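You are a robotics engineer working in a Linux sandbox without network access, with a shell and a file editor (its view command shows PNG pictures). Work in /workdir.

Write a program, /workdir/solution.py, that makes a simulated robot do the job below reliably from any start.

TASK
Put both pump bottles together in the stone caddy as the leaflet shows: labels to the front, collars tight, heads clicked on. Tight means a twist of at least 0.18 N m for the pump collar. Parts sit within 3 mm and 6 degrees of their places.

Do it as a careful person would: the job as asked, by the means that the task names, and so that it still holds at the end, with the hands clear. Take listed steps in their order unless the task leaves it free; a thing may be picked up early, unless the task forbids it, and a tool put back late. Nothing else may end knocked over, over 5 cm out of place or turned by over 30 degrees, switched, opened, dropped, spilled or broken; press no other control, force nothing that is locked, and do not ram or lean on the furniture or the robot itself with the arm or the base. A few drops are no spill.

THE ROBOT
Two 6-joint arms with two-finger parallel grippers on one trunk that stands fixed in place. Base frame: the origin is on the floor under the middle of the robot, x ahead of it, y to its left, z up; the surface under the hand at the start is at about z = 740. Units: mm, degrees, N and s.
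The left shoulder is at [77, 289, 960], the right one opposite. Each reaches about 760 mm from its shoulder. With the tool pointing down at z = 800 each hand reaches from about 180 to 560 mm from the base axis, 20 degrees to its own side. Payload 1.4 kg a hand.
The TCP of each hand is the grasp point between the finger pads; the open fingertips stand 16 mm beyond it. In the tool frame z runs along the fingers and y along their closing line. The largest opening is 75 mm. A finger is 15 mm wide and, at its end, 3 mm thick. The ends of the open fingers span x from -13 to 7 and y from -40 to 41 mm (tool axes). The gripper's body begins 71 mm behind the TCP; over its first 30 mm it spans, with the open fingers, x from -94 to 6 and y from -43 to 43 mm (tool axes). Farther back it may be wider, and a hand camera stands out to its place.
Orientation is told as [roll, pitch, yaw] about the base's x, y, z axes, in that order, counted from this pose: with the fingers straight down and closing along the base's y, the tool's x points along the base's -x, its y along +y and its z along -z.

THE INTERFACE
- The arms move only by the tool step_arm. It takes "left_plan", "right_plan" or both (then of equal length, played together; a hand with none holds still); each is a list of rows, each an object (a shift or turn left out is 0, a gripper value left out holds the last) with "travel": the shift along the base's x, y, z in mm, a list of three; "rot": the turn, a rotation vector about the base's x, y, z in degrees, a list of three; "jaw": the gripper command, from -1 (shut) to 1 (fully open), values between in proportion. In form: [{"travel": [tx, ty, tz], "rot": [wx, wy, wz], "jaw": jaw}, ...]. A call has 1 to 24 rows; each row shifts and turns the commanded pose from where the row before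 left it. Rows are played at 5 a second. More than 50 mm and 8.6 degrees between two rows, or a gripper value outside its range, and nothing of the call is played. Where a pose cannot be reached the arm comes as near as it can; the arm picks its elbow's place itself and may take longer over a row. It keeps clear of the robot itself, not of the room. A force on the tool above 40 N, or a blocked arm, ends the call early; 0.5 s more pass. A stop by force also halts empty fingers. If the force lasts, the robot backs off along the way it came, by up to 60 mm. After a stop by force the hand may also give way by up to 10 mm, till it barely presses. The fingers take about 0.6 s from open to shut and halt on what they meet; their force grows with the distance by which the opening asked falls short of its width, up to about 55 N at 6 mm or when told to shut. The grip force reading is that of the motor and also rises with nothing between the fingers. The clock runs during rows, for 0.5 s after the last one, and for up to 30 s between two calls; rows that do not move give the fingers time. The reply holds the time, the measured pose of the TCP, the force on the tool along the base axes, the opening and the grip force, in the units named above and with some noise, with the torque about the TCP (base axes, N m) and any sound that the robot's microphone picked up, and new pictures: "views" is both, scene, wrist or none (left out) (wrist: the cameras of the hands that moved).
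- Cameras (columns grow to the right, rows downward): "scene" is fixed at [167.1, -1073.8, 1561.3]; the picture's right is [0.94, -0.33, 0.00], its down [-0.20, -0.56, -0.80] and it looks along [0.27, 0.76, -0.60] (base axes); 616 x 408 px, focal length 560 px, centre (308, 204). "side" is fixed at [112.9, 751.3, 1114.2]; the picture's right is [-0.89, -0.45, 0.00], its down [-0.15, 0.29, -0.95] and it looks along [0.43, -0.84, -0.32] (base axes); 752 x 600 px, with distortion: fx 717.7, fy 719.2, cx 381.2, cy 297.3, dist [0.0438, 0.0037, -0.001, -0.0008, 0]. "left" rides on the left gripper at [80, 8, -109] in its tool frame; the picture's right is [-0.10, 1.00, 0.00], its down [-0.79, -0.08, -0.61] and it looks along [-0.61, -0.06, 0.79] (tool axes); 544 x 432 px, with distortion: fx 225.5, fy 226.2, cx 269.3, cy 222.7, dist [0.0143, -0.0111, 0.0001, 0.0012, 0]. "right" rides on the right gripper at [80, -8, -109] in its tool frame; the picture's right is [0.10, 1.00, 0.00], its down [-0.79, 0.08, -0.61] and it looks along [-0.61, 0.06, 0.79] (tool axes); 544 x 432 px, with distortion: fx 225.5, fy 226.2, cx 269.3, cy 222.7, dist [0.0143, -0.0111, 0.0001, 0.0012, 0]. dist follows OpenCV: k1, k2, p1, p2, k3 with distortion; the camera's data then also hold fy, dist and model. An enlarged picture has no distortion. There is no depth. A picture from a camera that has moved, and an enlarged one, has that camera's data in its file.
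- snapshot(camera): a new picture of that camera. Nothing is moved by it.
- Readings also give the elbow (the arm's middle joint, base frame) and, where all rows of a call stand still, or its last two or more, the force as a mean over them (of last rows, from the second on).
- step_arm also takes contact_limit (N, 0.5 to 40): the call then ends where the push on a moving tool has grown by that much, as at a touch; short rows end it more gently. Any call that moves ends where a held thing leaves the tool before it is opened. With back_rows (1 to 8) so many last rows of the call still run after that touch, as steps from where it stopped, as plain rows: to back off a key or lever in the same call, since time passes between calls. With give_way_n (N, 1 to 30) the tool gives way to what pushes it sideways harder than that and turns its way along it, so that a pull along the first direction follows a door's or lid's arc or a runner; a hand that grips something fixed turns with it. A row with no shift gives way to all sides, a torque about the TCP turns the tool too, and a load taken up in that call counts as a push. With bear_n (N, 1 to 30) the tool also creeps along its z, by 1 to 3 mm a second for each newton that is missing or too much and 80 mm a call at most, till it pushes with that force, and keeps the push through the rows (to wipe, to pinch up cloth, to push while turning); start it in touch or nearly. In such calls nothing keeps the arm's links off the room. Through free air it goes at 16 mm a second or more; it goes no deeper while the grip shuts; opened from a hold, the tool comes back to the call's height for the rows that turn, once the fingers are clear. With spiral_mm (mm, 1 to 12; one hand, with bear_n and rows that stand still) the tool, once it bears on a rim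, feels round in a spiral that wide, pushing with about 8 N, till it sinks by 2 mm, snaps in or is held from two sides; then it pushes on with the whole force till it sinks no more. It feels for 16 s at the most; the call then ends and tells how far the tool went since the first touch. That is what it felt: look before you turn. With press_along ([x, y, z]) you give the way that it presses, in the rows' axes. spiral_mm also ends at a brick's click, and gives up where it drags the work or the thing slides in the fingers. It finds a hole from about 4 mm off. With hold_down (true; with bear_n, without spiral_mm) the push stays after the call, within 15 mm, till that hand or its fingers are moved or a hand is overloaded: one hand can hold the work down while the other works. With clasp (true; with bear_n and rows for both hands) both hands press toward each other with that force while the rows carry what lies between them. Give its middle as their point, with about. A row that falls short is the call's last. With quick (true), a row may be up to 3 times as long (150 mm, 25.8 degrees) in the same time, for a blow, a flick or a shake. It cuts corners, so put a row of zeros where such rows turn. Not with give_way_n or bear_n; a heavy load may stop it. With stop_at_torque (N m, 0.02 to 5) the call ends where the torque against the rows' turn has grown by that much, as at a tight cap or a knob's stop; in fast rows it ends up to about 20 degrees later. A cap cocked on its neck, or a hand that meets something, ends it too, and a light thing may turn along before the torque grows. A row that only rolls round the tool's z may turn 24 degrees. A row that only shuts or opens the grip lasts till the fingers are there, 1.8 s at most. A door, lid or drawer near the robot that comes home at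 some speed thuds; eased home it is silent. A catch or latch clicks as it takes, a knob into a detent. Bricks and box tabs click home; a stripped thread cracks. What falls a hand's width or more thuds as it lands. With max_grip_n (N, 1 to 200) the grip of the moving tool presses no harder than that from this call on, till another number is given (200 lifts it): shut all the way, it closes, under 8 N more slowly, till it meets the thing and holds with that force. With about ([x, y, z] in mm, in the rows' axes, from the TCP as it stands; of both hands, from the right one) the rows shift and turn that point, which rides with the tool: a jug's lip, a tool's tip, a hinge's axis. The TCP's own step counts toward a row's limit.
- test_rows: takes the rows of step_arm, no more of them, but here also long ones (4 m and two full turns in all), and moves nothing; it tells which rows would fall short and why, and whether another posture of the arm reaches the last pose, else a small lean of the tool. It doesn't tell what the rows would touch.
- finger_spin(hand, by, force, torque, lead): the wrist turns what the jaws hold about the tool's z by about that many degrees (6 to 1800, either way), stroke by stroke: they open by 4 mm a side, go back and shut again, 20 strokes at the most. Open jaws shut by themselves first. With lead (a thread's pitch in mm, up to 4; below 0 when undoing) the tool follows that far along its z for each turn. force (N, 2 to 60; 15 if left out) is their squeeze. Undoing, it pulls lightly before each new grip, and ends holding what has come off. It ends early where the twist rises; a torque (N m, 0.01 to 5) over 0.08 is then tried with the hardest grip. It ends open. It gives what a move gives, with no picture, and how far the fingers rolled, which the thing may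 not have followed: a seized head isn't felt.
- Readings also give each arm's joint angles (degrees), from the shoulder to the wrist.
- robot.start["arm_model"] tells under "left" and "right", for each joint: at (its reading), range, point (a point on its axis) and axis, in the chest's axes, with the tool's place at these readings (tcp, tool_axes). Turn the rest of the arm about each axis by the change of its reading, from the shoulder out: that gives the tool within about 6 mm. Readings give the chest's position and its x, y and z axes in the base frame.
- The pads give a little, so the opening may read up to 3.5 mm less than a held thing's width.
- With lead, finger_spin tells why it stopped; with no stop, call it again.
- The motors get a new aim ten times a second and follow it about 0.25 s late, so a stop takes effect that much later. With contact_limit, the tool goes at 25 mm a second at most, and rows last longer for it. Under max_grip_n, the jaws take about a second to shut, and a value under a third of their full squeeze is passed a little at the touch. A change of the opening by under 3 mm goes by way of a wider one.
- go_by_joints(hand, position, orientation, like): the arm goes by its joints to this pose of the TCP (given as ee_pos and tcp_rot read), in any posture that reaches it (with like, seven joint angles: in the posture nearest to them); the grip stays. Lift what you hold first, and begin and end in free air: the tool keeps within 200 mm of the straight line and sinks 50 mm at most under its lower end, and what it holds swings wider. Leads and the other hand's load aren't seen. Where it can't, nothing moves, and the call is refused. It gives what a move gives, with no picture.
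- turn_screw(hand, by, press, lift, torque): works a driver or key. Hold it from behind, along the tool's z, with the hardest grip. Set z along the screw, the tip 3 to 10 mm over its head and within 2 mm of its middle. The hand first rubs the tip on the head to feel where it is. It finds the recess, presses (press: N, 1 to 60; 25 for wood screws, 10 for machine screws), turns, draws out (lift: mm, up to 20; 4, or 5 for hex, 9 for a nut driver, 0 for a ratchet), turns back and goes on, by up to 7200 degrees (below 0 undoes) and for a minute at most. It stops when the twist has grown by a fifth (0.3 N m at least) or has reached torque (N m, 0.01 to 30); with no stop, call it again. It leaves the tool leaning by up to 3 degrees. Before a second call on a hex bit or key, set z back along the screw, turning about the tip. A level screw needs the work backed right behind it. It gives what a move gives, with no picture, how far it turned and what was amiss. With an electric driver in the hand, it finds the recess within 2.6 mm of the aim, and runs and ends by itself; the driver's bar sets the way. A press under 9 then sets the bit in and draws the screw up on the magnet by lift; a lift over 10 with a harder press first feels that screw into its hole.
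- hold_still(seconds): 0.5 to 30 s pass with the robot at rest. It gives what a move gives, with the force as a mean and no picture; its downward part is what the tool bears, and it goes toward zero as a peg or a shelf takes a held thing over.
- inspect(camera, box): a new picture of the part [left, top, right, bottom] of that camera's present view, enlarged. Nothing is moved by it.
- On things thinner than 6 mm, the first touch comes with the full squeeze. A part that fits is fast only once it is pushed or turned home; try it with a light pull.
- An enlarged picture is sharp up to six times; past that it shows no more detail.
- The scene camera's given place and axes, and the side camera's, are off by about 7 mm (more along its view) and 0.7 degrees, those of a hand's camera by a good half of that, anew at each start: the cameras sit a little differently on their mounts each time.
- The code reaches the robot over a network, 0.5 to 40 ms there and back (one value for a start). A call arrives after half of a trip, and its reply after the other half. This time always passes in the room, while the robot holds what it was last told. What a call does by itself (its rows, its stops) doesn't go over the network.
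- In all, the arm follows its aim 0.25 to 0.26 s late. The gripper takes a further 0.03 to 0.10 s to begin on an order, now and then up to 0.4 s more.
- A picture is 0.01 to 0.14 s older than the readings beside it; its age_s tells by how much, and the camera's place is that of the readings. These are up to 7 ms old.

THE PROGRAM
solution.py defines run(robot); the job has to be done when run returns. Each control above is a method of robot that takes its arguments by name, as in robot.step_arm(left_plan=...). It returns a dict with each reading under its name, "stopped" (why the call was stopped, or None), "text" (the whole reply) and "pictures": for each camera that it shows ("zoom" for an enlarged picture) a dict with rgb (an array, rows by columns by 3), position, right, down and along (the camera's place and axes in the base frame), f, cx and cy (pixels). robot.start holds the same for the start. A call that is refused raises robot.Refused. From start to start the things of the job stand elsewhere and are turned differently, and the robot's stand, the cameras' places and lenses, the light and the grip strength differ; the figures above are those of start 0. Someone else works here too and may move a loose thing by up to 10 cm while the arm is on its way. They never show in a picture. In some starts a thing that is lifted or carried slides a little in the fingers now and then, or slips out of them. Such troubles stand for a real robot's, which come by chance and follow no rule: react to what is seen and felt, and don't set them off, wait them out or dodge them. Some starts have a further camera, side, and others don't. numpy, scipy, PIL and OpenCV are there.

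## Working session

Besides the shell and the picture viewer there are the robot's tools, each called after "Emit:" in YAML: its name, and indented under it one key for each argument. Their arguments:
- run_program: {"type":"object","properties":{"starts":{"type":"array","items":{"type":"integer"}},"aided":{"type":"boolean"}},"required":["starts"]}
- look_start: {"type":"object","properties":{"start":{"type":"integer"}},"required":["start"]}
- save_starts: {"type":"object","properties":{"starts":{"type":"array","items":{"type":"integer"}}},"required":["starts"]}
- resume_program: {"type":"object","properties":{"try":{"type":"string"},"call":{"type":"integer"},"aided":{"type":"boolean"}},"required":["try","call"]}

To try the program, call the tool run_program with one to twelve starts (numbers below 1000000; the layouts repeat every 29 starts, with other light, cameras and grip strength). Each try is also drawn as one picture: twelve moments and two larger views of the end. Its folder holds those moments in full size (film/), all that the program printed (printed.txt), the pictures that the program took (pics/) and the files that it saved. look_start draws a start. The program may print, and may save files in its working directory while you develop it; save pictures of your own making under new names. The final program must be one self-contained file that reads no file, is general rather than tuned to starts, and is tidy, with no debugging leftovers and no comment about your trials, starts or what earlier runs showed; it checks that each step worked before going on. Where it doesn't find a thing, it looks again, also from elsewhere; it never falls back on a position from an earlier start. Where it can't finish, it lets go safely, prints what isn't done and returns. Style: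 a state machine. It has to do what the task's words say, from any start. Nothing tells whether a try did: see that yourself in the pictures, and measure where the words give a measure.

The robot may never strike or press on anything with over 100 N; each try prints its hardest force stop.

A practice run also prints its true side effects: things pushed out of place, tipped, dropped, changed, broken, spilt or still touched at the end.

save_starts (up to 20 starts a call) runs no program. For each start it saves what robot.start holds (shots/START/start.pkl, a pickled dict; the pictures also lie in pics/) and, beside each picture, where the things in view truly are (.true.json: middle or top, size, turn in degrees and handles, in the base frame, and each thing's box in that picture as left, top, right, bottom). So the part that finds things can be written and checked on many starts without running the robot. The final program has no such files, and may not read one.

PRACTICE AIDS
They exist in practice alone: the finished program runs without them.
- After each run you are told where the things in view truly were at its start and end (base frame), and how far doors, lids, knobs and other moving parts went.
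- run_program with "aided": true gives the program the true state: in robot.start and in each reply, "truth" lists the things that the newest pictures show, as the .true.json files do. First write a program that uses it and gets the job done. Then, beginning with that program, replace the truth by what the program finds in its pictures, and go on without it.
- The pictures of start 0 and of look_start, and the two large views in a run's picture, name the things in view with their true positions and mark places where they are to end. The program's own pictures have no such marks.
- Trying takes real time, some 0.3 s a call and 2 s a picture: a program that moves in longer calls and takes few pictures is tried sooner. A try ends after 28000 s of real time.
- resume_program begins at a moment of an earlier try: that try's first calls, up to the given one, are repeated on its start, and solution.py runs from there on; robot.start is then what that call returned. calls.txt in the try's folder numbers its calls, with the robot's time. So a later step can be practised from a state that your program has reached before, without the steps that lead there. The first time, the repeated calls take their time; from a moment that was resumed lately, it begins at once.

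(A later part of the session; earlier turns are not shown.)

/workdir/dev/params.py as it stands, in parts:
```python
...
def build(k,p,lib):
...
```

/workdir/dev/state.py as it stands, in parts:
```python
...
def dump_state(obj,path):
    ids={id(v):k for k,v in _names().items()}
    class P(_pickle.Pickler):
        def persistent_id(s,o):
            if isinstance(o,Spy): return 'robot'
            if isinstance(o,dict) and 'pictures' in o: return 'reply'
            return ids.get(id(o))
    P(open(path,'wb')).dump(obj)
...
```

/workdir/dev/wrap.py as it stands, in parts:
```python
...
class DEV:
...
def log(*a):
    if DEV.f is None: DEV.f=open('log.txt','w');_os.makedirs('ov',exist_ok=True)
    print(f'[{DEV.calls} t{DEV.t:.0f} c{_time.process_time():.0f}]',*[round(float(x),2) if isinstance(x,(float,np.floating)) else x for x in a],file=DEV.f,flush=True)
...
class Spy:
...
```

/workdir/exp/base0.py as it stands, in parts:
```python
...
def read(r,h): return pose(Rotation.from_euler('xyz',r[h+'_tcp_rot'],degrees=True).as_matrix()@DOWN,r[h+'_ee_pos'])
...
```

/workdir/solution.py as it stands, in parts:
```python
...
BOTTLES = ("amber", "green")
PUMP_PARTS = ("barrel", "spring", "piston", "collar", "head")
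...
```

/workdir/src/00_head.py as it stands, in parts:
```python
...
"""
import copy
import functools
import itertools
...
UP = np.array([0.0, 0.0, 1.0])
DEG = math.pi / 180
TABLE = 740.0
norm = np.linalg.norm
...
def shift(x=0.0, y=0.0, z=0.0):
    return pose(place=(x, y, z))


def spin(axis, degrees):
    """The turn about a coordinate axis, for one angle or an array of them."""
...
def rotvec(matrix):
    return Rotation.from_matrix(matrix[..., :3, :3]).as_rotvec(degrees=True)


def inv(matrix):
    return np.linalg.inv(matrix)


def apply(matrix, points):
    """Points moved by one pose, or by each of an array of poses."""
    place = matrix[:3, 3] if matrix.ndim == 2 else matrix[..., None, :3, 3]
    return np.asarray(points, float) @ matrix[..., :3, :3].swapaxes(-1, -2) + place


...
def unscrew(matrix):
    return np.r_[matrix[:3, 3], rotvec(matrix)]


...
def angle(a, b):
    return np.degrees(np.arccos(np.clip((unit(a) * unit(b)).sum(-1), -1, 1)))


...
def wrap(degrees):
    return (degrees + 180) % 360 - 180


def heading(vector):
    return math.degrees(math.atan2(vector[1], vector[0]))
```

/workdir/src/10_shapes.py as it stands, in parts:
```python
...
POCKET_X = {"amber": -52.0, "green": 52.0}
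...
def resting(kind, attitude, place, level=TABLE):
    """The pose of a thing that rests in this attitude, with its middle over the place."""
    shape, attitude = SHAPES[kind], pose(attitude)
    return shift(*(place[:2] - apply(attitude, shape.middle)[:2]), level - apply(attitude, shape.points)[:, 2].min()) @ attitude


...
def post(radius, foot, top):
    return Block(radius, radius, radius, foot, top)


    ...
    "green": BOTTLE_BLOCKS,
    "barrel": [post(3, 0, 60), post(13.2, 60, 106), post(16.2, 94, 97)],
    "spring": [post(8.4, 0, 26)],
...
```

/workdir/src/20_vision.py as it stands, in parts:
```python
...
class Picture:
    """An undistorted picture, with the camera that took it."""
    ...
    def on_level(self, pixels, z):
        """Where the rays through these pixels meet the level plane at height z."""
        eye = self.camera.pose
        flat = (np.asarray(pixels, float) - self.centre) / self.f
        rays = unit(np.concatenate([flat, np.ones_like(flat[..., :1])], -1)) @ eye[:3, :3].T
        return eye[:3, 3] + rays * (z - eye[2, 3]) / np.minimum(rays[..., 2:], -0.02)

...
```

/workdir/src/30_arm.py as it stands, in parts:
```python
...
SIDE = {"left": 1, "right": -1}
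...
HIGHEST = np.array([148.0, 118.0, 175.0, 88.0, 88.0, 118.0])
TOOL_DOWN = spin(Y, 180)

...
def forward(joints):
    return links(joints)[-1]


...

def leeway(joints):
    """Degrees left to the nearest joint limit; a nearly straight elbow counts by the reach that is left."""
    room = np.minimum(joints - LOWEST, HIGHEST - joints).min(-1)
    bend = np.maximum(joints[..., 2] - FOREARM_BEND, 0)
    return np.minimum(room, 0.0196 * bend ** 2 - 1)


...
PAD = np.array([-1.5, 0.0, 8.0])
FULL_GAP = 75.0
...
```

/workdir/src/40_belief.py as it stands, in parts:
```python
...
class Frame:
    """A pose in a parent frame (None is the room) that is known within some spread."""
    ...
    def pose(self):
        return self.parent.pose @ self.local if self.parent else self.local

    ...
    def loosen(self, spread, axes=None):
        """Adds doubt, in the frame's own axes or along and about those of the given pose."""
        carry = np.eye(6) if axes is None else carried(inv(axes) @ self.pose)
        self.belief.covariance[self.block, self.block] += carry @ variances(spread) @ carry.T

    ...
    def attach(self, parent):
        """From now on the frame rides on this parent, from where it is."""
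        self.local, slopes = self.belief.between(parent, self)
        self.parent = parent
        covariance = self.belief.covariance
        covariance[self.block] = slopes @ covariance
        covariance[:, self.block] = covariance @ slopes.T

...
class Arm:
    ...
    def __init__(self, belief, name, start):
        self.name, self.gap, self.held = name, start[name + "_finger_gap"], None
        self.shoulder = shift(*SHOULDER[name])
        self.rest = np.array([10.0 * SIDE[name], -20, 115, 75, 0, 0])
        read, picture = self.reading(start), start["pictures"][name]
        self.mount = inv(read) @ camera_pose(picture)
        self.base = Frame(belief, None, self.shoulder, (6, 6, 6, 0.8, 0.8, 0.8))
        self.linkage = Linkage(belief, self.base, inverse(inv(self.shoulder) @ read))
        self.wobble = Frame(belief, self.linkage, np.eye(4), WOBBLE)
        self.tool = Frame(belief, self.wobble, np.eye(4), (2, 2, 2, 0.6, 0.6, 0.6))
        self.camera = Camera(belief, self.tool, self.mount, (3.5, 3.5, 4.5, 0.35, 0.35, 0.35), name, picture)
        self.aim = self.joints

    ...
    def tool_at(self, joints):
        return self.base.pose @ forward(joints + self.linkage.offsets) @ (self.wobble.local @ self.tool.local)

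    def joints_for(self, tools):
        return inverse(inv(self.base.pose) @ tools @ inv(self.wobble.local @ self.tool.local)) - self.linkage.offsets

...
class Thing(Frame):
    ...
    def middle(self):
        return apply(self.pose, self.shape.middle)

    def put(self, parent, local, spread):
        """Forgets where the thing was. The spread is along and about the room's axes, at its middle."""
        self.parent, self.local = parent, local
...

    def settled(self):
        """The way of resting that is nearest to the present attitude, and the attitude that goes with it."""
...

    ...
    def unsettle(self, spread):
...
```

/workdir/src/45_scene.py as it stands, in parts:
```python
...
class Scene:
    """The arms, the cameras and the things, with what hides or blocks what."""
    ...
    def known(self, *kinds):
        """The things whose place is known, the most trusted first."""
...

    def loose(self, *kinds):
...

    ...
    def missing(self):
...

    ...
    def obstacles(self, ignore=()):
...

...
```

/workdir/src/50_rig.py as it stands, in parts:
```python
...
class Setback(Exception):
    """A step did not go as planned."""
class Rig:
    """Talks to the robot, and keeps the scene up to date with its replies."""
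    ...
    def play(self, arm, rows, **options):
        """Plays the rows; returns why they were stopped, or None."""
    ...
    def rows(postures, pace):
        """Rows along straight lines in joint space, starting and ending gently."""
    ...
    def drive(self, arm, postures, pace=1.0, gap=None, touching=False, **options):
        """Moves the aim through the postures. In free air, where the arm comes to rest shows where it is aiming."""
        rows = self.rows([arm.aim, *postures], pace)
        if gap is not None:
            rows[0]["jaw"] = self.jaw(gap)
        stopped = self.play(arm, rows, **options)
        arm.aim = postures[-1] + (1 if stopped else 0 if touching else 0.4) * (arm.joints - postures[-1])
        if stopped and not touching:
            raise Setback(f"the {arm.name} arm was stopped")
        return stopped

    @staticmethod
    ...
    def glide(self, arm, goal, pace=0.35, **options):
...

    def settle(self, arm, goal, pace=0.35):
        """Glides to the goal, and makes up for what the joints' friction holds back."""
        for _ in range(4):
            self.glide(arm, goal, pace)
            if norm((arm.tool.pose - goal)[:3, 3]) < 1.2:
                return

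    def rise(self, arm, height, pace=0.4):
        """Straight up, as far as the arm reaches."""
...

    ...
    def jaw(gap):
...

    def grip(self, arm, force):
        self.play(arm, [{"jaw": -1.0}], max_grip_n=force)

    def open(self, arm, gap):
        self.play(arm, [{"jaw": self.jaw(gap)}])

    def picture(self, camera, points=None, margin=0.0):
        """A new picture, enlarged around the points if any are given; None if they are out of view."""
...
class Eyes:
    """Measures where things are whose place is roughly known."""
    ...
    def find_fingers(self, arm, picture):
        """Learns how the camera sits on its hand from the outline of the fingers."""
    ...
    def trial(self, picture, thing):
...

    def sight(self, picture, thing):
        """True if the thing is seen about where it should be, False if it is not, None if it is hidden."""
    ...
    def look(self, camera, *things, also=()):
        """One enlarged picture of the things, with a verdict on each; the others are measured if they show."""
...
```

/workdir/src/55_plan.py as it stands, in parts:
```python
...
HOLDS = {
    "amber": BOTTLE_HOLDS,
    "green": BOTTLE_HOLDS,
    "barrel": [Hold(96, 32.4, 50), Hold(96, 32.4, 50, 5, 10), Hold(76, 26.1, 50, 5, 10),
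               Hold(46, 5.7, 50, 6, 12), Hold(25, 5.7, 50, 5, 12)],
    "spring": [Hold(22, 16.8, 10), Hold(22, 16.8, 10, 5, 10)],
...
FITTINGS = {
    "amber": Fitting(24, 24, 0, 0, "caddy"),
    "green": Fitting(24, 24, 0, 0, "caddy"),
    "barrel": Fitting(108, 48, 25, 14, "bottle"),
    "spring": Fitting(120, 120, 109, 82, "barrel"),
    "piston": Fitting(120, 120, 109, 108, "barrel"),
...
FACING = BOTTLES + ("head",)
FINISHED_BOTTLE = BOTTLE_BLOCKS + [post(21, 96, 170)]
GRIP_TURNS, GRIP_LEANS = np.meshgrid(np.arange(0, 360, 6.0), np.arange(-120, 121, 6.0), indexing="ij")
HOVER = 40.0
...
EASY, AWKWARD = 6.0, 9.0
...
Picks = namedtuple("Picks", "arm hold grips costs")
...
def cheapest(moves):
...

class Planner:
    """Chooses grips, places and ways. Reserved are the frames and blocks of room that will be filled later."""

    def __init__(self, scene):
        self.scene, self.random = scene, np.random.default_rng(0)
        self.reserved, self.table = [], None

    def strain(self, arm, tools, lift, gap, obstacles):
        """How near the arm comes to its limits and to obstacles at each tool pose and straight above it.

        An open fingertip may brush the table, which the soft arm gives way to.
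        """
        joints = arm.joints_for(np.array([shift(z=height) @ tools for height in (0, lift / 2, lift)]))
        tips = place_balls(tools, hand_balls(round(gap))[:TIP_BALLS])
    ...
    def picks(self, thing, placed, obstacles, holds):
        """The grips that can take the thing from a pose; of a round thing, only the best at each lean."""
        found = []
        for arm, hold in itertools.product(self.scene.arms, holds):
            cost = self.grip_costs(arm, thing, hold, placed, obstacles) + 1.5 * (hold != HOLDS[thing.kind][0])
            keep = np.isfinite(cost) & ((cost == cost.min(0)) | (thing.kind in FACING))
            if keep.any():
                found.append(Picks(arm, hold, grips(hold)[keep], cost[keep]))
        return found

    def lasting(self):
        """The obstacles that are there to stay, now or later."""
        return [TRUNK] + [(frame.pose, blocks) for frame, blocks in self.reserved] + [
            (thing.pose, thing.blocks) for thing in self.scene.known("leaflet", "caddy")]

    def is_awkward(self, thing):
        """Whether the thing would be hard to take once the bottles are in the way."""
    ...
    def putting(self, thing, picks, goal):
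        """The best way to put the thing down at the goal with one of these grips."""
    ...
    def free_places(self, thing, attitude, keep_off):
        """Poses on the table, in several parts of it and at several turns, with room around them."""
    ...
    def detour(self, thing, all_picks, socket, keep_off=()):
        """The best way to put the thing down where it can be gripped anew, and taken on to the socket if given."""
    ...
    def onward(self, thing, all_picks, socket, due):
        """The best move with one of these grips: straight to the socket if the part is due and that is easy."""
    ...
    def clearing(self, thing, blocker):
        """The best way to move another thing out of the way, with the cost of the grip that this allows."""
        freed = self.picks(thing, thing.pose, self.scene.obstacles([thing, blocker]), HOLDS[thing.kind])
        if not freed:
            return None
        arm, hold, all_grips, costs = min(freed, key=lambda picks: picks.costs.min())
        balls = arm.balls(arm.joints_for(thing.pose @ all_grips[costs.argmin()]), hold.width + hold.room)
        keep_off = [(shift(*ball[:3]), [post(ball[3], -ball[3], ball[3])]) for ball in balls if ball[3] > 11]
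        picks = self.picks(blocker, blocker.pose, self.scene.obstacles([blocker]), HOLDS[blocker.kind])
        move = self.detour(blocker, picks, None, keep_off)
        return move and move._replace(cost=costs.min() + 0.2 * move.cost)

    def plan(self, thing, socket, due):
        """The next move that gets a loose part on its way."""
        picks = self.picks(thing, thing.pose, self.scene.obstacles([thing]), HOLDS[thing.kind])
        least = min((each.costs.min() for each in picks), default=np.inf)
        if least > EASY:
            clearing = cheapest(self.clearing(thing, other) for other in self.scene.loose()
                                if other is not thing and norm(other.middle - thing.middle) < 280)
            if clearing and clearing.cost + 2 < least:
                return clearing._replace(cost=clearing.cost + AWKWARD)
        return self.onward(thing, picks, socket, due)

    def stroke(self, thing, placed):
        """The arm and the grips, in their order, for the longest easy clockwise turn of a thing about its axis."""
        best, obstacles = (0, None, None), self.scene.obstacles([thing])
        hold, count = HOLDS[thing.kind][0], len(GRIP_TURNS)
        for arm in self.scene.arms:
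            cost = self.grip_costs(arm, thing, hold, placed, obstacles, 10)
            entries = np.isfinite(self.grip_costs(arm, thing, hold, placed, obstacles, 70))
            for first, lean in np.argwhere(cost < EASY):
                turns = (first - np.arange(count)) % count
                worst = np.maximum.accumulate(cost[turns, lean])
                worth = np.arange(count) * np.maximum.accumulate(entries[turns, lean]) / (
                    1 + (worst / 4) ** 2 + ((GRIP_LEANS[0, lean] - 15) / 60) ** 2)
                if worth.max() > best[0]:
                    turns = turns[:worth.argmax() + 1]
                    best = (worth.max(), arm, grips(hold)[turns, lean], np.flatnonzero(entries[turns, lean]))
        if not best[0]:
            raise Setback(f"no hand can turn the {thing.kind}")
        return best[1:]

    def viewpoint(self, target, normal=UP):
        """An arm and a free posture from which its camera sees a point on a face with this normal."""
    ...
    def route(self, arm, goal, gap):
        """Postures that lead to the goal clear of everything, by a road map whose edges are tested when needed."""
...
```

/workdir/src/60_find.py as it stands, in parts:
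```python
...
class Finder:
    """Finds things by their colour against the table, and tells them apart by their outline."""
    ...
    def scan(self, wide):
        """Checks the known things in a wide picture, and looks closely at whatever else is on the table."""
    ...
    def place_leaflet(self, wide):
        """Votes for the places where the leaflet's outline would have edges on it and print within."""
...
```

```bash
cd /workdir; export OMP_NUM_THREADS=1 OPENBLAS_NUM_THREADS=1; cat > src/70_job.py <<'E'
# ---------------------------------------------------------------------------- the job

POCKET_FLOOR = 8.0
STAND_WEIGHT = 5.0
THREAD_PITCH, THREAD_TURN, TIGHT_HEIGHT, TIGHT_TORQUE = 2.0, 1100.0, 96.0, 0.3
SURVEY_POSTURES = np.array([(-22.0, -25, 100, 84, 0, 0), (-12, 5, 70, 82, 0, 0)])
PATIENCE = 36


class Job:
    """The state machine. Each state is a method that returns the next one; a setback leads to recover.

    The stacks hold what is in place in each pocket, from the bottle up. Fast are the collars found tight and the
    heads found clicked on and facing front. Patience runs out over the attempts since the last step forward.
    """

    def __init__(self, robot):
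        self.robot, self.scene = robot, Scene(robot.start)
        self.rig = Rig(robot, self.scene)
        self.eyes = Eyes(self.rig, self.scene)
        self.finder, self.planner = Finder(self.eyes), Planner(self.scene)
        self.stacks, self.fast, self.clicked, self.pockets = {side: [] for side in BOTTLES}, set(), set(), {}
        self.caddy = self.stand = self.stand_home = self.side = self.move = self.arm = None
        self.patience = PATIENCE

    def run(self):
        state = self.survey
        while state:
            try:
                state = state()
            except (Setback, self.robot.Refused) as setback:
                print(f"Setback in {state.__name__}: {setback}.")
                self.patience -= 1
                self.planner.unrest += 0.5
                state = self.recover if self.patience > 0 else self.finish

    # ---- helpers

    @property
    def socket(self):
        return (self.stacks[self.side] or [self.pockets[self.side]])[0]

    def host(self, thing):
        """What the part goes into or onto."""
        kind = FITTINGS[thing.kind].host.replace("bottle", self.side)
        return next(other for other in [self.caddy] + self.stacks[self.side] if other.kind == kind)

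    def height(self, thing):
        return (inv(self.socket.pose) @ thing.pose)[2, 3]

    def advance(self):
        self.patience, self.planner.unrest = PATIENCE, 0.0

    def travel(self, arm, joints, gap=None):
        """Takes the other arm out of the way, and this one to the posture."""
        other = self.scene.other(arm)
        for self.arm, goal, width in ((other, other.rest, None), (arm, joints, gap)):
            if abs(self.arm.joints - goal).max() > 3 or self.arm is arm:
                way = self.planner.route(self.arm, goal, width or self.arm.gap)
                self.rig.drive(self.arm, way, 0.7 if self.arm.held else 1.0, width)

    def release(self):
        arm, hold = self.arm, self.move.hold
        self.rig.open(arm, hold.width + 0.85 * hold.room)
        arm.held.attach(None)
        arm.held = None

    def lose(self, thing, reason):
        """Forgets a thing that is not where it should be."""
        for arm in self.scene.arms:
            arm.held = None if arm.held is thing else arm.held
        for stack in self.stacks.values():
            stack[:] = [part for part in stack if part is not thing]
        thing.attach(None)
        thing.trust = 0
        return Setback(f"the {thing.kind} {reason}")

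    # ---- looking round

    def survey(self):
        for arm in self.scene.arms:
            self.eyes.find_fingers(arm, Picture(arm.camera, self.robot.start["pictures"][arm.name]))
            self.rig.drive(arm, [arm.rest])
        pictures = [self.rig.picture(camera) for camera in self.scene.fixed_cameras]
        for picture in pictures:
            self.finder.place_leaflet(picture)
        for picture in pictures:
            self.finder.scan(picture)
        for arm, posture in itertools.product(self.scene.arms, SURVEY_POSTURES):
            self.travel(arm, posture * (SIDE[arm.name], 1, 1, 1, 1, 1))
            picture = self.rig.picture(arm.camera)
            self.finder.scan(picture)
            self.finder.place_leaflet(picture)
        return self.choose

    def search(self):
        """Looks from a new place: at a face that may be lettered, or for a thing that is missing."""
        random, normal = self.planner.random, UP
        unread = [thing for thing in self.scene.known() if len(thing.fronts) > 1]
        lost = [thing for kind in self.scene.missing() for thing in self.scene.lost(kind)]
        if unread:
            lettering, placed = LETTERING[unread[0].kind], unread[0].pose @ spin(Z, random.choice(unread[0].fronts))
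            target, normal = apply(placed, lettering.points.mean((0, 1))), placed[:3, :3] @ lettering.normal
        elif lost and self.patience % 3:
            target = np.r_[random.normal(random.choice(lost).middle[:2], 40).clip(*WORK_AREA), TABLE + 30]
        else:
            target = np.r_[random.uniform(*WORK_AREA + [[80], [-120]]), TABLE + 30]
        arm, joints = self.planner.viewpoint(target, normal)
        self.travel(arm, joints, FULL_GAP)
        self.finder.scan(self.rig.picture(arm.camera))
        return self.choose

    def lay_out(self):
        """Notes where the bottles go, where the stand belongs, and how far the table is known to reach."""
        belief, self.caddy = self.scene.belief, self.scene.known("caddy")[0]
        for side in BOTTLES:
            self.pockets[side] = Frame(belief, self.caddy, shift(x=POCKET_X[side], z=POCKET_FLOOR), np.zeros(6))
            self.planner.reserved.append((self.pockets[side], FINISHED_BOTTLE))
        for self.stand in self.scene.known("stand")[:1]:
            self.stand_home = Frame(belief, self.stand, np.eye(4), np.zeros(6))
            self.planner.reserved.append((self.stand_home, self.stand.blocks))
        places = np.array([thing.middle[:2] for thing in self.scene.known(*LOOKS)])
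        self.planner.table = places.min(0) - (0, 60), places.max(0)
        return self.choose

    # ---- deciding

    def choose(self):
        self.patience -= 1
        if self.patience <= 0:
            return self.finish
        unsure = self.scene.missing() and self.patience > PATIENCE - 9
        if unsure or not self.scene.known("caddy") or any(len(thing.fronts) > 1 for thing in self.scene.known()):
            return self.search
        if not self.caddy:
            return self.lay_out
        for self.side, stack in self.stacks.items():
            if stack and stack[-1].kind == "collar" and stack[-1] not in self.fast:
                return self.tighten
            if stack and stack[-1].kind == "head" and stack[-1] not in self.fast:
                return self.start(cheapest(self.planner.fitting(stack[-1], picks, self.socket.pose)
                                           for picks in self.planner.all_picks(stack[-1])))
        level = min(map(len, self.stacks.values()))
        sides = sorted((side for side in BOTTLES if len(self.stacks[side]) == level),
                       key=lambda side: -self.pockets[side].pose[0, 3])
        self.side = sides[0]
        awkward = [thing for thing in self.scene.loose(*PUMP_PARTS) if self.planner.is_awkward(thing)]
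        fetch = cheapest(self.planner.plan(thing, self.socket.pose, level and thing.kind == PUMP_PARTS[level - 1])
                         for thing in awkward if level <= PUMP_PARTS.index(thing.kind) + 1)
        if fetch:
            return self.start(fetch)
        if self.stand and not self.stand_home.parent:
            back = cheapest(self.planner.putting(self.stand, picks, self.stand_home.pose)
                            for picks in self.planner.all_picks(self.stand))
            if back:
                return self.start(back)
        if level > len(PUMP_PARTS):
            return self.review
        options = []
        for self.side in sides:
            moves = [self.planner.plan(thing, self.socket.pose, True)
                     for thing in self.scene.loose(((self.side,) + PUMP_PARTS)[level])]
            options += [(move.cost + FULL_TRUST - move.thing.trust, self.side, move) for move in moves if move]
            if any(cost < EASY for cost, _, _ in options):
                break
        _, self.side, move = min(options, key=lambda option: option[0], default=(0, self.side, None))
        return self.start(move)

    def start(self, move):
        self.move = move
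        return self.approach if move else self.search

    # ---- taking and putting

    def approach(self):
        _, arm, thing, hold, grip, _, _ = self.move
        planned = thing.middle
        self.travel(arm, arm.joints_for(shift(z=HOVER) @ thing.pose @ grip), hold.width + hold.room)
        thing.unsettle((1.5, 1.5, 0, 0, 0, 1.5))
        if not self.eyes.look(arm.camera, thing)[0]:
            raise self.lose(thing, "is not where it was")
        if norm(thing.middle - planned) > 12:
            return self.choose
        self.rig.glide(arm, shift(z=HOVER - 12) @ thing.pose @ grip)
        if hold != HOLDS[thing.kind][0] or thing.kind == "stand":
            self.eyes.look(arm.camera, thing)
            self.rig.settle(arm, shift(z=HOVER / 2) @ thing.pose @ grip)
        self.rig.glide(arm, shift(z=3) @ thing.pose @ grip)
        thing.unsettle((0.5, 0.5, 0, 0, 0, 0.5))
        if self.eyes.look(arm.camera, thing)[0] is False:
            raise self.lose(thing, "is not between the fingers")
        self.rig.settle(arm, thing.pose @ grip, tries=2)
        return self.grasp

    def grasp(self):
        _, arm, thing, hold, _, _, _ = self.move
        self.rig.grip(arm, hold.force)
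        if not -4.5 < arm.gap - hold.width < 2.5:
            self.rig.open(arm, hold.width + hold.room)
            thing.unsettle((4, 4, 0, 0, 0, 6))
            raise Setback(f"the fingers did not close on the {thing.kind}")
        if thing is self.stand:
            self.stand_home.attach(None)
            self.rig.push(arm, arm.aim, STAND_WEIGHT, thing.middle)
            arm.aim = arm.joints
        arm.held = thing
        thing.attach(arm.tool)
        thing.loosen((0.7, 1.5, 0.7, 2, 3, 2), arm.tool.pose @ shift(*PAD))
        if thing in self.stacks[self.side]:
            self.eyes.find_held(arm)
            return self.press
        self.lift()
        self.eyes.find_held(arm)
        return self.carry

    def lift(self):
        """Straight up, and with a part in the hand so far that it is out of any bottle below."""
        thing, height = self.arm.held, HOVER
        for side, pocket in self.pockets.items() if thing and thing.kind in FITTINGS else ():
            x, y, z = (inv(pocket.pose) @ thing.pose)[:3, 3]
            if math.hypot(x, y) < 30:
                height = max(HOVER / 2, FITTINGS[thing.kind].clear + 18 - z)
        self.rig.rise(self.arm, height)

    def carry(self):
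        """Takes the part over its goal; if it sits otherwise in the fingers than planned, the plan is made anew."""
        _, arm, thing, hold, grip, goal, final = self.move
        if norm(unscrew(grip @ thing.local @ shift(z=hold.height)) - (0, 0, hold.height, 0, 0, 0)) > 7 or goal is None:
            self.patience -= 1
            self.move = self.planner.replan(arm, hold, self.socket.pose, final)
            if not self.move or self.patience <= 0:
                raise Setback(f"there is no place for the {thing.kind} in this grip")
            return self.carry
        above = goal @ shift(z=FITTINGS[thing.kind].clear + 18) if final else shift(z=HOVER) @ goal
        self.travel(arm, arm.joints_for(above @ grip))
        before = thing.local
        if not self.eyes.find_held(arm) and final:
            self.move = self.move._replace(goal=None, final=False)
            return self.carry
        if norm(rotvec(inv(before) @ thing.local)) > 5:
            return self.carry
        return self.insert if final else self.set_down

    def set_down(self):
        _, arm, thing, _, _, goal, _ = self.move
        self.rig.settle(arm, shift(z=7) @ goal @ inv(thing.local), tries=2)
        self.eyes.find_held(arm)
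        self.rig.glide(arm, shift(z=-0.8) @ goal @ inv(thing.local), 0.1, touching=True)
        if thing is self.stand:
            self.rig.push(arm, arm.aim, -STAND_WEIGHT, thing.middle)
        self.release()
        thing.put(None, resting(thing.kind, thing.settled()[1], thing.middle), (3, 3, 0.3, 0.3, 0.3, 4))
        self.rig.rise(arm, HOVER)
        if not self.eyes.look(arm.camera, thing)[0]:
            raise self.lose(thing, "did not stay where it was put")
        if thing is self.stand and norm(unscrew(inv(self.stand_home.pose) @ thing.pose)) < 20:
            self.stand_home.attach(thing)
        return self.choose

    # ---- fitting

    def over_socket(self, height, offset=(0, 0)):
        """The tool pose that holds the part at this height, in line with the mouth of its host till it is in."""
        thing = self.arm.held
        host, back = self.host(thing), inv(self.socket.pose)
        mouth = apply(back @ host.pose, [0, 0, host.blocks[-1].top])[:2] * (host is not self.caddy)
        mouth *= np.clip((height - FITTINGS[thing.kind].gate + 16) / 8, 0, 1)
        turn = 0 if thing.kind in FACING else heading((back @ self.move.goal)[:3, X])
        return self.socket.pose @ shift(*(mouth + offset), height) @ spin(Z, turn) @ inv(thing.local)

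    def line_up(self, height, cameras):
        arm, thing = self.arm, self.arm.held
        self.rig.glide(arm, self.over_socket(height + 3))
        thing.loosen((0.5, 0.1, 0.5, 0.3, 1, 0.3), arm.tool.pose @ shift(*PAD))
        verdicts = [self.eyes.look(camera, self.host(thing), thing, also=self.stacks[self.side][:1]) for camera in cameras]
        for part, seen in zip((self.host(thing), thing), zip(*verdicts)):
            if False in seen and True not in seen:
                raise Setback(f"the {part.kind} is not seen where it should be")
        self.rig.settle(arm, self.over_socket(height))

    def insert(self):
        """Lowers the part bit by bit, circling a little; where it sits on a rim it is lifted and lined up again."""
        arm, thing = self.arm, self.arm.held
        fitting, cameras = FITTINGS[thing.kind], [arm.camera] + self.scene.fixed_cameras
        self.caddy.unsettle((1, 1, 0, 0, 0, 0.5))
        self.line_up(fitting.clear + 12, cameras[:1])
        height, radius = fitting.gate + 3, 0.5
        self.line_up(height, cameras)
        while height > fitting.release:
            lower = max(height - 9, fitting.release)
            circle = np.linspace(0, 6 * math.pi, 13)[1:]
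            offsets = radius * np.c_[np.cos(circle), np.sin(circle)] * (circle < circle[-1])[:, None]
            self.rig.trace(arm, [self.over_socket(*step) for step in zip(np.linspace(height, lower, 13)[1:], offsets)])
            height = lower
            if self.height(thing) > lower + 3:
                height, radius = self.height(thing) + 3, radius + 0.5
                if radius > 2.6:
                    raise Setback(f"the {thing.kind} does not go in")
                self.line_up(height, cameras)
        if thing.kind == "head":
            return self.press
        self.release()
        return self.confirm

    def press(self):
        """Pushes the head straight down its stem, harder and harder, till it snaps on."""
        arm, head = self.arm, self.arm.held
        self.rig.glide(arm, self.over_socket(self.height(head)), 0.3, touching=True)
        for force in range(4, 33, 3):
            if head in self.clicked:
                break
            self.rig.push(arm, arm.joints_for(self.over_socket(self.height(head))), -force, head.pose[:3, 3])
            if "snap" in str(self.rig.reply.get("heard")):
                self.clicked.add(head)
        self.rig.drive(arm, [arm.joints_for(self.over_socket(self.height(head)))], 0.2, touching=True)
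        self.release()
        return self.confirm

    def measure(self, thing, heights):
        """Finds at which of the heights in its bottle a part is; False if it is seen at none of them."""
        turn = spin(Z, heading((inv(self.socket.pose) @ thing.pose)[:3, X]))
        span = np.vstack([apply(self.socket.pose @ shift(z=z), thing.shape.points) for z in heights])
        picture = self.rig.picture(self.arm.camera, span[span[:, 2] > span[:, 2].max() - 130], 8)
        if not picture:
            return False
        self.eyes.sight(picture, self.host(thing))

        def likelihood(height):
            thing.put(self.socket, shift(z=height) @ turn, (0.7, 0.7, 3, 1.5, 1.5, 3))
            fit = self.eyes.trial(picture, thing)
            return (fit.match if fit.share > 0.2 else 0.55) + 0.15 * (height == heights[0])

        likelihood(max(heights, key=likelihood))
        seen = [self.eyes.sight(picture, thing)]
        seen += [self.eyes.look(camera, thing, also=self.stacks[self.side][:1])[0] for camera in self.scene.fixed_cameras]
        return True in seen or False not in seen

    def confirm(self):
        """Sees whether the part has come to rest in its place."""
        thing, stack = self.move.thing, self.stacks[self.side]
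        fitting = FITTINGS[thing.kind]
        self.rig.rise(self.arm, HOVER + 30 * (thing.kind == "collar"))
        if not self.measure(thing, [fitting.seat, *np.arange(fitting.seat + 7, fitting.gate + 4, 7)]):
            raise self.lose(thing, "is not seen in its place")
        high, turn = thing.local[2, 3] - fitting.seat, heading(thing.local[:3, X])
        if thing not in stack:
            if abs(high) > {"head": 8, "collar": 4}.get(thing.kind, 3) or angle(thing.local[:3, Z], UP) > 6:
                thing.attach(None)
                raise Setback(f"the {thing.kind} does not sit right")
            stack.append(thing)
            self.advance()
        if thing.kind == "head" and (thing in self.clicked or high < 1.2) and abs(turn) < 3:
            self.fast.add(thing)
        return self.choose

    def twist(self, arc, at, degrees, torque, pace):
        """Turns the collar stroke by stroke along the arc of grips, from the one that the open hand is at.

        Returns the grip that the hand ends at, how far the collar turned, and whether the torque stopped it.
        """
        arm, hold, turned = self.arm, HOLDS["collar"][0], 0.0
        step = rotvec(arc[1] @ inv(arc[0]))[2]
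        while True:
            falls = [shift(z=TIGHT_HEIGHT + 2.5 + THREAD_PITCH * step * index / 360) for index in range(len(arc))]
            postures = arm.joints_for(self.socket.pose @ falls @ arc)
            self.rig.drive(arm, postures[at::-1])
            self.rig.settle(arm, arm.tool_at(postures[0]), tries=2)
            self.rig.grip(arm, hold.force)
            if abs(arm.gap - hold.width) > 3:
                raise Setback("the fingers did not close on the collar")
            last = min(len(arc), 1 + math.ceil((degrees - turned) / abs(step)))
            stopped = self.rig.drive(arm, postures[1:last], pace, touching=True, stop_at_torque=torque)
            at = norm(postures - arm.joints, axis=1).argmin()
            turned += abs(step) * (at if stopped else last - 1)
            self.rig.open(arm, hold.width + hold.room)
            if stopped or turned >= degrees - 1:
                return at, turned, "torque" in str(stopped)

    def tighten(self):
        """Screws the collar down till it holds the torque twice over; one that binds too high is undone again."""
        collar, hold = self.stacks[self.side][-1], HOLDS["collar"][0]
        arm, arc, entries = self.planner.stroke(collar, self.socket.pose @ shift(z=TIGHT_HEIGHT + 2.5))

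        def around(index, above):
            return self.socket.pose @ shift(z=TIGHT_HEIGHT + 2.5 + above) @ arc[index]

        self.travel(arm, arm.joints_for(around(entries[0], 70)), hold.width + hold.room)
        self.caddy.unsettle((1, 1, 0, 0, 0, 0.5))
        for above in (35, 0):
            if True not in self.eyes.look(arm.camera, self.socket, collar):
                raise Setback("the collar is not seen where it should be")
            self.rig.glide(arm, around(entries[0], above))
        self.eyes.look(arm.camera, collar)
        at, turned, tight = entries[0], 0.0, False
        for _ in range(4):
            if not tight and turned < 1.4 * THREAD_TURN:
                at, more, stopped = self.twist(arc, at, 1.5 * THREAD_TURN - turned, TIGHT_TORQUE, 0.8)
                at, last, tight = self.twist(arc, at, 24, TIGHT_TORQUE + 0.05, 0.2) if stopped else (at, 0, False)
                turned += more + last
        seated = self.measure(collar, [TIGHT_HEIGHT + 2]) and self.height(collar) < TIGHT_HEIGHT + 1.8
        if tight and not seated:
            at = len(arc) - 1 - self.twist(arc[::-1], len(arc) - 1 - at, turned + 120, 2 * TIGHT_TORQUE, 0.6)[0]
        way_out = entries[abs(entries - at).argmin()]
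        self.rig.drive(arm, arm.joints_for(around(np.linspace(at, way_out, 1 + abs(at - way_out)).round().astype(int), 0)))
        self.rig.rise(arm, 70)
        if not (tight and seated):
            raise Setback("the collar did not come down tight")
        self.fast.add(collar)
        self.advance()
        return self.choose

    # ---- ending

    def recover(self):
        """Gets the hand clear, and takes stock of what it holds and of what lies where."""
        arm = self.arm or self.scene.arms[0]
        self.rig.play(arm, [{}])
        if arm.held and arm.gap < 1.8:
            self.lose(arm.held, "left the hand")
        if not arm.held and arm.squeezing:
            self.rig.open(arm, max(arm.gap + 12, 40))
        self.lift()
        if self.caddy:
            self.caddy.unsettle((4, 4, 0, 0, 0, 2))
            self.caddy.trust = min(self.caddy.trust, FULL_TRUST - 1)
        for camera in self.scene.fixed_cameras + [arm.camera]:
            self.finder.scan(self.rig.picture(camera))
        if not arm.held:
            return self.choose
        found = self.eyes.find_held(arm) and self.caddy.trust > 0 and self.planner.unrest < 1.5
        self.move = self.move._replace(goal=None, final=self.move.final and found)
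        return self.carry

    def review(self):
        """A last look at both bottles, with the hands out of the way."""
        self.travel(self.arm, self.arm.rest, FULL_GAP)
        for stack in self.stacks.values():
            head = stack[-1]
            head.unsettle((0.3, 0.3, 1, 0, 0, 2))
            seen = [self.eyes.look(camera, head, stack[0])[0] for camera in self.scene.fixed_cameras]
            if True in seen and abs(heading(head.local[:3, X])) > 4.5:
                self.fast.remove(head)
                return self.choose
        return self.finish

    def finish(self):
        """Puts down what is held, takes the hands away, and tells what is not done."""
        for arm in sorted(self.scene.arms, key=lambda each: each is not self.arm):
            with contextlib.suppress(Setback, self.robot.Refused):
                if arm.held:
                    self.let_go(arm)
            with contextlib.suppress(Setback, self.robot.Refused):
                self.rig.drive(arm, self.planner.route(arm, arm.rest, arm.gap))
        undone = [f"the {kind} is not in place in the {side} bottle's pocket" for side, stack in self.stacks.items()
                  for kind in (("bottle",) + PUMP_PARTS)[len(stack):]]
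        undone += [f"the {part.kind} of the {side} bottle is not fast" for side, stack in self.stacks.items()
                   for part in stack if part.kind in ("collar", "head") and part not in self.fast]
        if self.stand and not self.stand_home.parent:
            undone.append("the stand is not back in its place")
        print("Not done: " + "; ".join(undone) + "." if undone else "Both pump bottles are put together.")

    def let_go(self, arm):
        """Lowers the held thing, over a free place if one can be reached, till it touches down."""
        with contextlib.suppress(Setback):
            move = self.planner.replan(arm, self.move.hold, None, False)
            if move:
                self.travel(arm, arm.joints_for(shift(z=HOVER) @ move.goal @ move.grip))
        clearance = apply(arm.held.pose, arm.held.shape.points)[:, 2].min() - TABLE
        self.rig.glide(arm, shift(z=-clearance) @ arm.tool.pose, touching=True, contact_limit=20)
        self.release()
        self.rig.rise(arm, HOVER)


def run(robot):
    Job(robot).run()
E
python - <<'E'
from dev.sub import *
sub('src/00_head.py','import copy\n','import contextlib\nimport copy\n')
sub('src/30_arm.py','''def leeway(joints):''','''def yielding(joints, force, point):
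    """How far the soft joints give way to an upward force at a point seen from the shoulder."""
    steps = forward(joints + 0.01 * np.eye(6)) @ inv(forward(joints))
    levers = (apply(steps, [point])[:, 0, 2] - point[2]) / (10 * DEG)
    return np.degrees(force * levers / STIFFNESS)


def leeway(joints):''','TOOL_DOWN = spin','STIFFNESS = np.array([300.0, 300, 300, 20, 20, 20])  # N m per radian\nTOOL_DOWN = spin')
sub('src/40_belief.py','self.name, self.gap, self.held = name, start[name + "_finger_gap"], None','self.name, self.gap, self.held, self.squeezing = name, start[name + "_finger_gap"], None, False')
sub('src/50_rig.py',
'''        arm.aim = postures[-1] + (1 if stopped else 0 if touching else 0.4) * (arm.joints - postures[-1])
        if stopped and not touching:
            raise Setback(f"the {arm.name} arm was stopped")
        return stopped
''','''        halted = stopped or "out of reach" in self.reply["text"]
        arm.aim = postures[-1] + (1 if halted else 0 if touching else 0.4) * (arm.joints - postures[-1])
        if stopped and not (touching and options):
            raise Setback(f"the {arm.name} arm was stopped: {stopped}")
        return stopped

    def trace(self, arm, tools):
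        """Moves the aim through tool poses that lie close together, one in each row."""
        postures = np.vstack([arm.aim, arm.joints_for(np.array(tools))])
        stopped = self.play(arm, [row for pair in zip(postures, postures[1:]) for row in self.rows(pair, 1.0)])
        arm.aim = arm.joints if stopped else postures[-1]
        if stopped:
            raise Setback(f"the {arm.name} arm was stopped: {stopped}")

    def push(self, arm, joints, force, point):
        """Aims so far past a posture that the hand pushes upwards with this force at the point, and in no other way."""
        self.drive(arm, [joints + yielding(joints, force, apply(inv(arm.base.pose), point))], 0.1, touching=True)
''',
'def settle(self, arm, goal, pace=0.35):','def settle(self, arm, goal, tries=4):','''        for _ in range(4):
            self.glide(arm, goal, pace)
            if norm((arm.tool.pose - goal)[:3, 3]) < 1.2:
                return
''','''        for _ in range(tries):
            if norm(unscrew(inv(arm.tool.pose) @ goal)) > 1.0:
                self.glide(arm, goal)
''',
'''max_grip_n=force)
''','''max_grip_n=force)
        arm.squeezing = True
''','''[{"jaw": self.jaw(gap)}])
''','''[{"jaw": self.jaw(gap)}])
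        arm.squeezing = False
''')
open('src/50_rig.py','a').write('')
s=open('src/50_rig.py').read().rstrip('\n')+'''

    def find_held(self, arm):
        """Measures how the held thing sits in the fingers, where it may have slid or swung; False if it is not found."""
        thing, pad = arm.held, shift(*PAD)
        thing.loosen((1.5, 0.3, 1.5, 0.5, 4, 0.5), arm.tool.pose @ pad)
        if self.look(arm.camera, thing)[0] is not False:
            return True
        thing.loosen((5, 1, 5, 4, 8, 4), arm.tool.pose @ pad)
        picture, believed = self.rig.picture(arm.camera), thing.local

        def match(degrees):
            thing.local = pad @ spin(Y, degrees) @ inv(pad) @ believed
            fit = self.trial(picture, thing)
            return fit.match * min(fit.share, 0.4) * (1 - abs(degrees) / 1000)

        match(max(range(-105, 106, 15), key=match))
        if self.sight(picture, thing) and self.look(arm.camera, thing)[0]:
            return True
        thing.local = believed
        return False


'''
open('src/50_rig.py','w').write(s)
sub('src/55_plan.py','self.reserved, self.table = [], None','self.reserved, self.table, self.unrest = [], None, 0.0',
'''    """Chooses grips, places and ways. Reserved are the frames and blocks of room that will be filled later."""''','''    """Chooses grips, places and ways.

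    Reserved are the frames and blocks of room that will be filled later, and table is the part of it that may
    be used. Unrest adds chance to the costs, so that a grip that failed is not tried over and over.
    """''',
'''            keep = np.isfinite(cost) &''','''            cost += self.unrest * (1 + np.sin(GRIP_LEANS / 20 + self.random.uniform(0, 2 * math.pi))) / 2
            keep = np.isfinite(cost) &''',
'''    def lasting(self):''','''    def all_picks(self, thing, ignore=None):
        return self.picks(thing, thing.pose, self.scene.obstacles([thing, ignore]), HOLDS[thing.kind])

    def lasting(self):''',
'self.picks(thing, thing.pose, self.scene.obstacles([thing, blocker]), HOLDS[thing.kind])','self.all_picks(thing, blocker)',
'''        picks = self.picks(blocker, blocker.pose, self.scene.obstacles([blocker]), HOLDS[blocker.kind])
        move = self.detour(blocker, picks, None, keep_off)''','''        move = self.detour(blocker, self.all_picks(blocker), None, keep_off)''',
'        picks = self.picks(thing, thing.pose, self.scene.obstacles([thing]), HOLDS[thing.kind])\n','        picks = self.all_picks(thing)\n',
'''    def stroke(self''','''    def replan(self, arm, hold, socket, due):
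        """The best move for the held thing as it sits in the fingers; at the worst it is put down as it hangs."""
        thing = arm.held
        picks = Picks(arm, hold, inv(thing.local)[None], np.zeros(1))
        return self.onward(thing, [picks], socket if thing.kind in FITTINGS else None, due) or cheapest(
            self.putting(thing, picks, goal) for goal in self.free_places(thing, TOOL_DOWN @ thing.local, []))

    def stroke(self''')
sub('src/70_job.py','''            self.move = self.planner.replan(arm, hold, self.socket.pose, final)
            if not self.move or self.patience <= 0:
                raise Setback(f"there is no place for the {thing.kind} in this grip")
''','''            move = self.planner.replan(arm, hold, self.socket.pose, final)
            if not move or self.patience <= 0:
                raise Setback(f"there is no place for the {thing.kind} in this grip")
            self.move = move
''','for side, pocket in self.pockets.items() if','for pocket in self.pockets.values() if')
sub('src/10_shapes.py','[post(3, 0, 60), post(13.2, 60, 106), post(16.2, 94, 97)]','[post(3, 0, 60), post(16.2, 94, 97), post(13.2, 60, 106)]')
E
cat > dev/trace.py <<'E'
def _traced(name):
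    f=getattr(Job,name)
    def g(self,*a):
        log('==',name)
        if name in('choose','insert','tighten','recover','press','grasp'): _os.makedirs('st',exist_ok=True);dump_state(self,f'st/{DEV.calls}_{name}.pkl')
        try: r=f(self,*a)
        except Exception as e: log('SETBACK',name,str(e)[:200]);raise
        if r and r.__name__ in('approach',) or name=='carry' and r.__name__=='carry':
            m=self.move
            if m.goal is not None: log('MOVE',m.thing.kind,self.side,m.arm.name,'hold',HOLDS[m.thing.kind].index(m.hold),'cost',m.cost,'final',m.final,'lean',angle(m.grip[:3,2],-UP)*np.sign(-m.grip[2,0]),'from',m.thing.middle.round(),'to',m.goal[:2,3].round(),'pick',m.arm.joints_for(m.thing.pose@m.grip).round())
        if name in('confirm','tighten'): t=self.stacks[self.side][-1];log('SEAT',t.kind,unscrew(t.local),'tilt',angle(t.local[:3,2],UP),t in self.fast)
        if name in('survey','search','recover'): log('KNOWN',dict(self.scene.missing()),*[f'{t.kind[:3]}{t.middle[:2].astype(int)}t{t.trust}'+('?' if len(t.fronts)>1 else '') for t in self.scene.known() if not t.parent])
        return r
    g.__name__=name;setattr(Job,name,g)
for _n in 'survey search choose approach grasp carry set_down insert press confirm tighten recover review finish'.split(): _traced(_n)
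_guesses=Finder.guesses
def _g(self,picture,wide,tone,blob,*a):
    r=_guesses(self,picture,wide,tone,blob,*a);log('  blob',wide.camera.name,tone,wide.on_level(np.argwhere(blob).mean(0)[::-1],750)[:2].round(),blob.sum(),[(x.kind,int(x.value),int(angle(x.placed[:3,2],UP))) for x in r]);return r
Finder.guesses=_g
def run(robot):
    import traceback
    job=Job(Spy(robot))
    try: job.run()
    except Exception: log(traceback.format_exc());print(traceback.format_exc()[-300:])
E
cat > dev/B <<'E'
#!/bin/bash
cd /workdir; python dev/build.py dev/wrap.py dev/state.py dev/trace.py "$@"
E
chmod +x dev/B; dev/B
```

```text
2293 lines
```

Emit:
run_program:
  starts: [9,7]
  aided: true

```text
start 9: the program ran to its end; ended at 725 s after 660 calls; force stops 0; side effects: none; picture: runs/023_start9/film.png
truly, at the start (base frame, mm): stone caddy middle [514.0, -137.0, 756.0], turned -94.0 degrees; hand wash bottle middle [650.0, 68.0, 794.0], turned -49.0 degrees; pump barrel middle [505.0, -426.0, 752.0], turned -121.0 degrees; pump spring middle [363.0, -125.0, 753.0], turned 5.0 degrees; pump piston middle [628.0, -188.0, 764.0], turned -141.0 degrees; dish soap bottle middle [555.0, 156.0, 794.0], turned -70.0 degrees; pump barrel middle [369.0, -391.0, 751.0], turned 18.0 degrees; pump spring middle [599.0, -109.0, 753.0], turned -177.0 degrees; pump piston middle [412.0, -158.0, 764.0], turned -42.0 degrees; pump collar middle [401.0, 7.0, 755.0], turned -54.0 degrees; pump head middle [474.0, 189.0, 752.0], turned -157.0 degrees; pump collar middle [440.0, 105.0, 755.0], turned -50.0 degrees; pump head middle [579.0, 287.0, 752.0], turned -84.0 degrees; pump stand middle [622.0, -365.0, 778.0], turned -90.0 degrees
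truly, at the end (base frame, mm): stone caddy middle [514.0, -137.0, 756.0], turned -94.0 degrees; hand wash bottle middle [517.0, -85.0, 802.0], turned -95.0 degrees; pump barrel middle [510.0, -189.0, 815.0], turned 168.0 degrees; pump spring middle [516.0, -85.0, 843.0], turned 3.0 degrees; pump piston middle [510.0, -188.0, 880.0], turned 114.0 degrees; dish soap bottle middle [511.0, -188.0, 802.0], turned -95.0 degrees; pump barrel middle [517.0, -85.0, 815.0], turned 48.0 degrees; pump spring middle [510.0, -190.0, 843.0], turned 58.0 degrees; pump piston middle [517.0, -85.0, 880.0], turned -85.0 degrees; pump collar middle [517.0, -85.0, 858.0], turned -114.0 degrees; pump head middle [500.0, -188.0, 906.0], turned -94.0 degrees; pump collar middle [511.0, -189.0, 858.0], turned -129.0 degrees; pump head middle [507.0, -84.0, 906.0], turned -94.0 degrees; pump stand middle [622.0, -365.0, 778.0], turned -90.0 degrees
Setback in set_down: the right arm does not reach.
Setback in carry: there is no place for the spring in this grip.
Setback in carry: there is no place for the spring in this grip.
Setback in set_down: the spring did not stay where it was put.
Setback in approach: the green is not where it was.
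Both pump bottles are put together.

start 7: the program ran to its end; ended at 856 s after 759 calls; force stops 0; side effects: none; picture: runs/023_start7/film.png
truly, at the start (base frame, mm): stone caddy middle [509.0, -169.0, 756.0], turned 80.0 degrees; hand wash bottle middle [533.0, 81.0, 794.0], turned -89.0 degrees; pump barrel middle [711.0, -344.0, 752.0], turned -10.0 degrees; pump spring middle [354.0, -362.0, 753.0], turned -109.0 degrees; pump piston middle [512.0, -520.0, 764.0], turned -93.0 degrees; dish soap bottle middle [606.0, 48.0, 794.0], turned -103.0 degrees; pump barrel middle [576.0, -526.0, 752.0], turned -9.0 degrees; pump spring middle [479.0, -329.0, 753.0], turned 130.0 degrees; pump piston middle [723.0, -219.0, 764.0], turned -164.0 degrees; pump collar middle [472.0, -8.0, 755.0], turned -40.0 degrees; pump head middle [367.0, 167.0, 752.0], turned 11.0 degrees; pump collar middle [405.0, 32.0, 755.0], turned -89.0 degrees; pump head middle [536.0, 176.0, 752.0], turned -116.0 degrees; pump stand middle [622.0, -365.0, 778.0], turned -90.0 degrees
truly, at the end (base frame, mm): stone caddy middle [509.0, -169.0, 756.0], turned 80.0 degrees; hand wash bottle middle [499.0, -220.0, 802.0], turned 78.0 degrees; pump barrel middle [518.0, -119.0, 815.0], turned 88.0 degrees; pump spring middle [501.0, -220.0, 843.0], turned 179.0 degrees; pump piston middle [518.0, -119.0, 880.0], turned -169.0 degrees; dish soap bottle middle [518.0, -119.0, 802.0], turned 79.0 degrees; pump barrel middle [500.0, -220.0, 815.0], turned 137.0 degrees; pump spring middle [519.0, -118.0, 843.0], turned -138.0 degrees; pump piston middle [500.0, -220.0, 880.0], turned 71.0 degrees; pump collar middle [499.0, -220.0, 858.0], turned -23.0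 degrees; pump head middle [528.0, -120.0, 906.0], turned 80.0 degrees; pump collar middle [518.0, -119.0, 858.0], turned -54.0 degrees; pump head middle [510.0, -222.0, 906.0], turned 80.0 degrees
Setback in approach: the barrel is not between the fingers.
Both pump bottles are put together.
```

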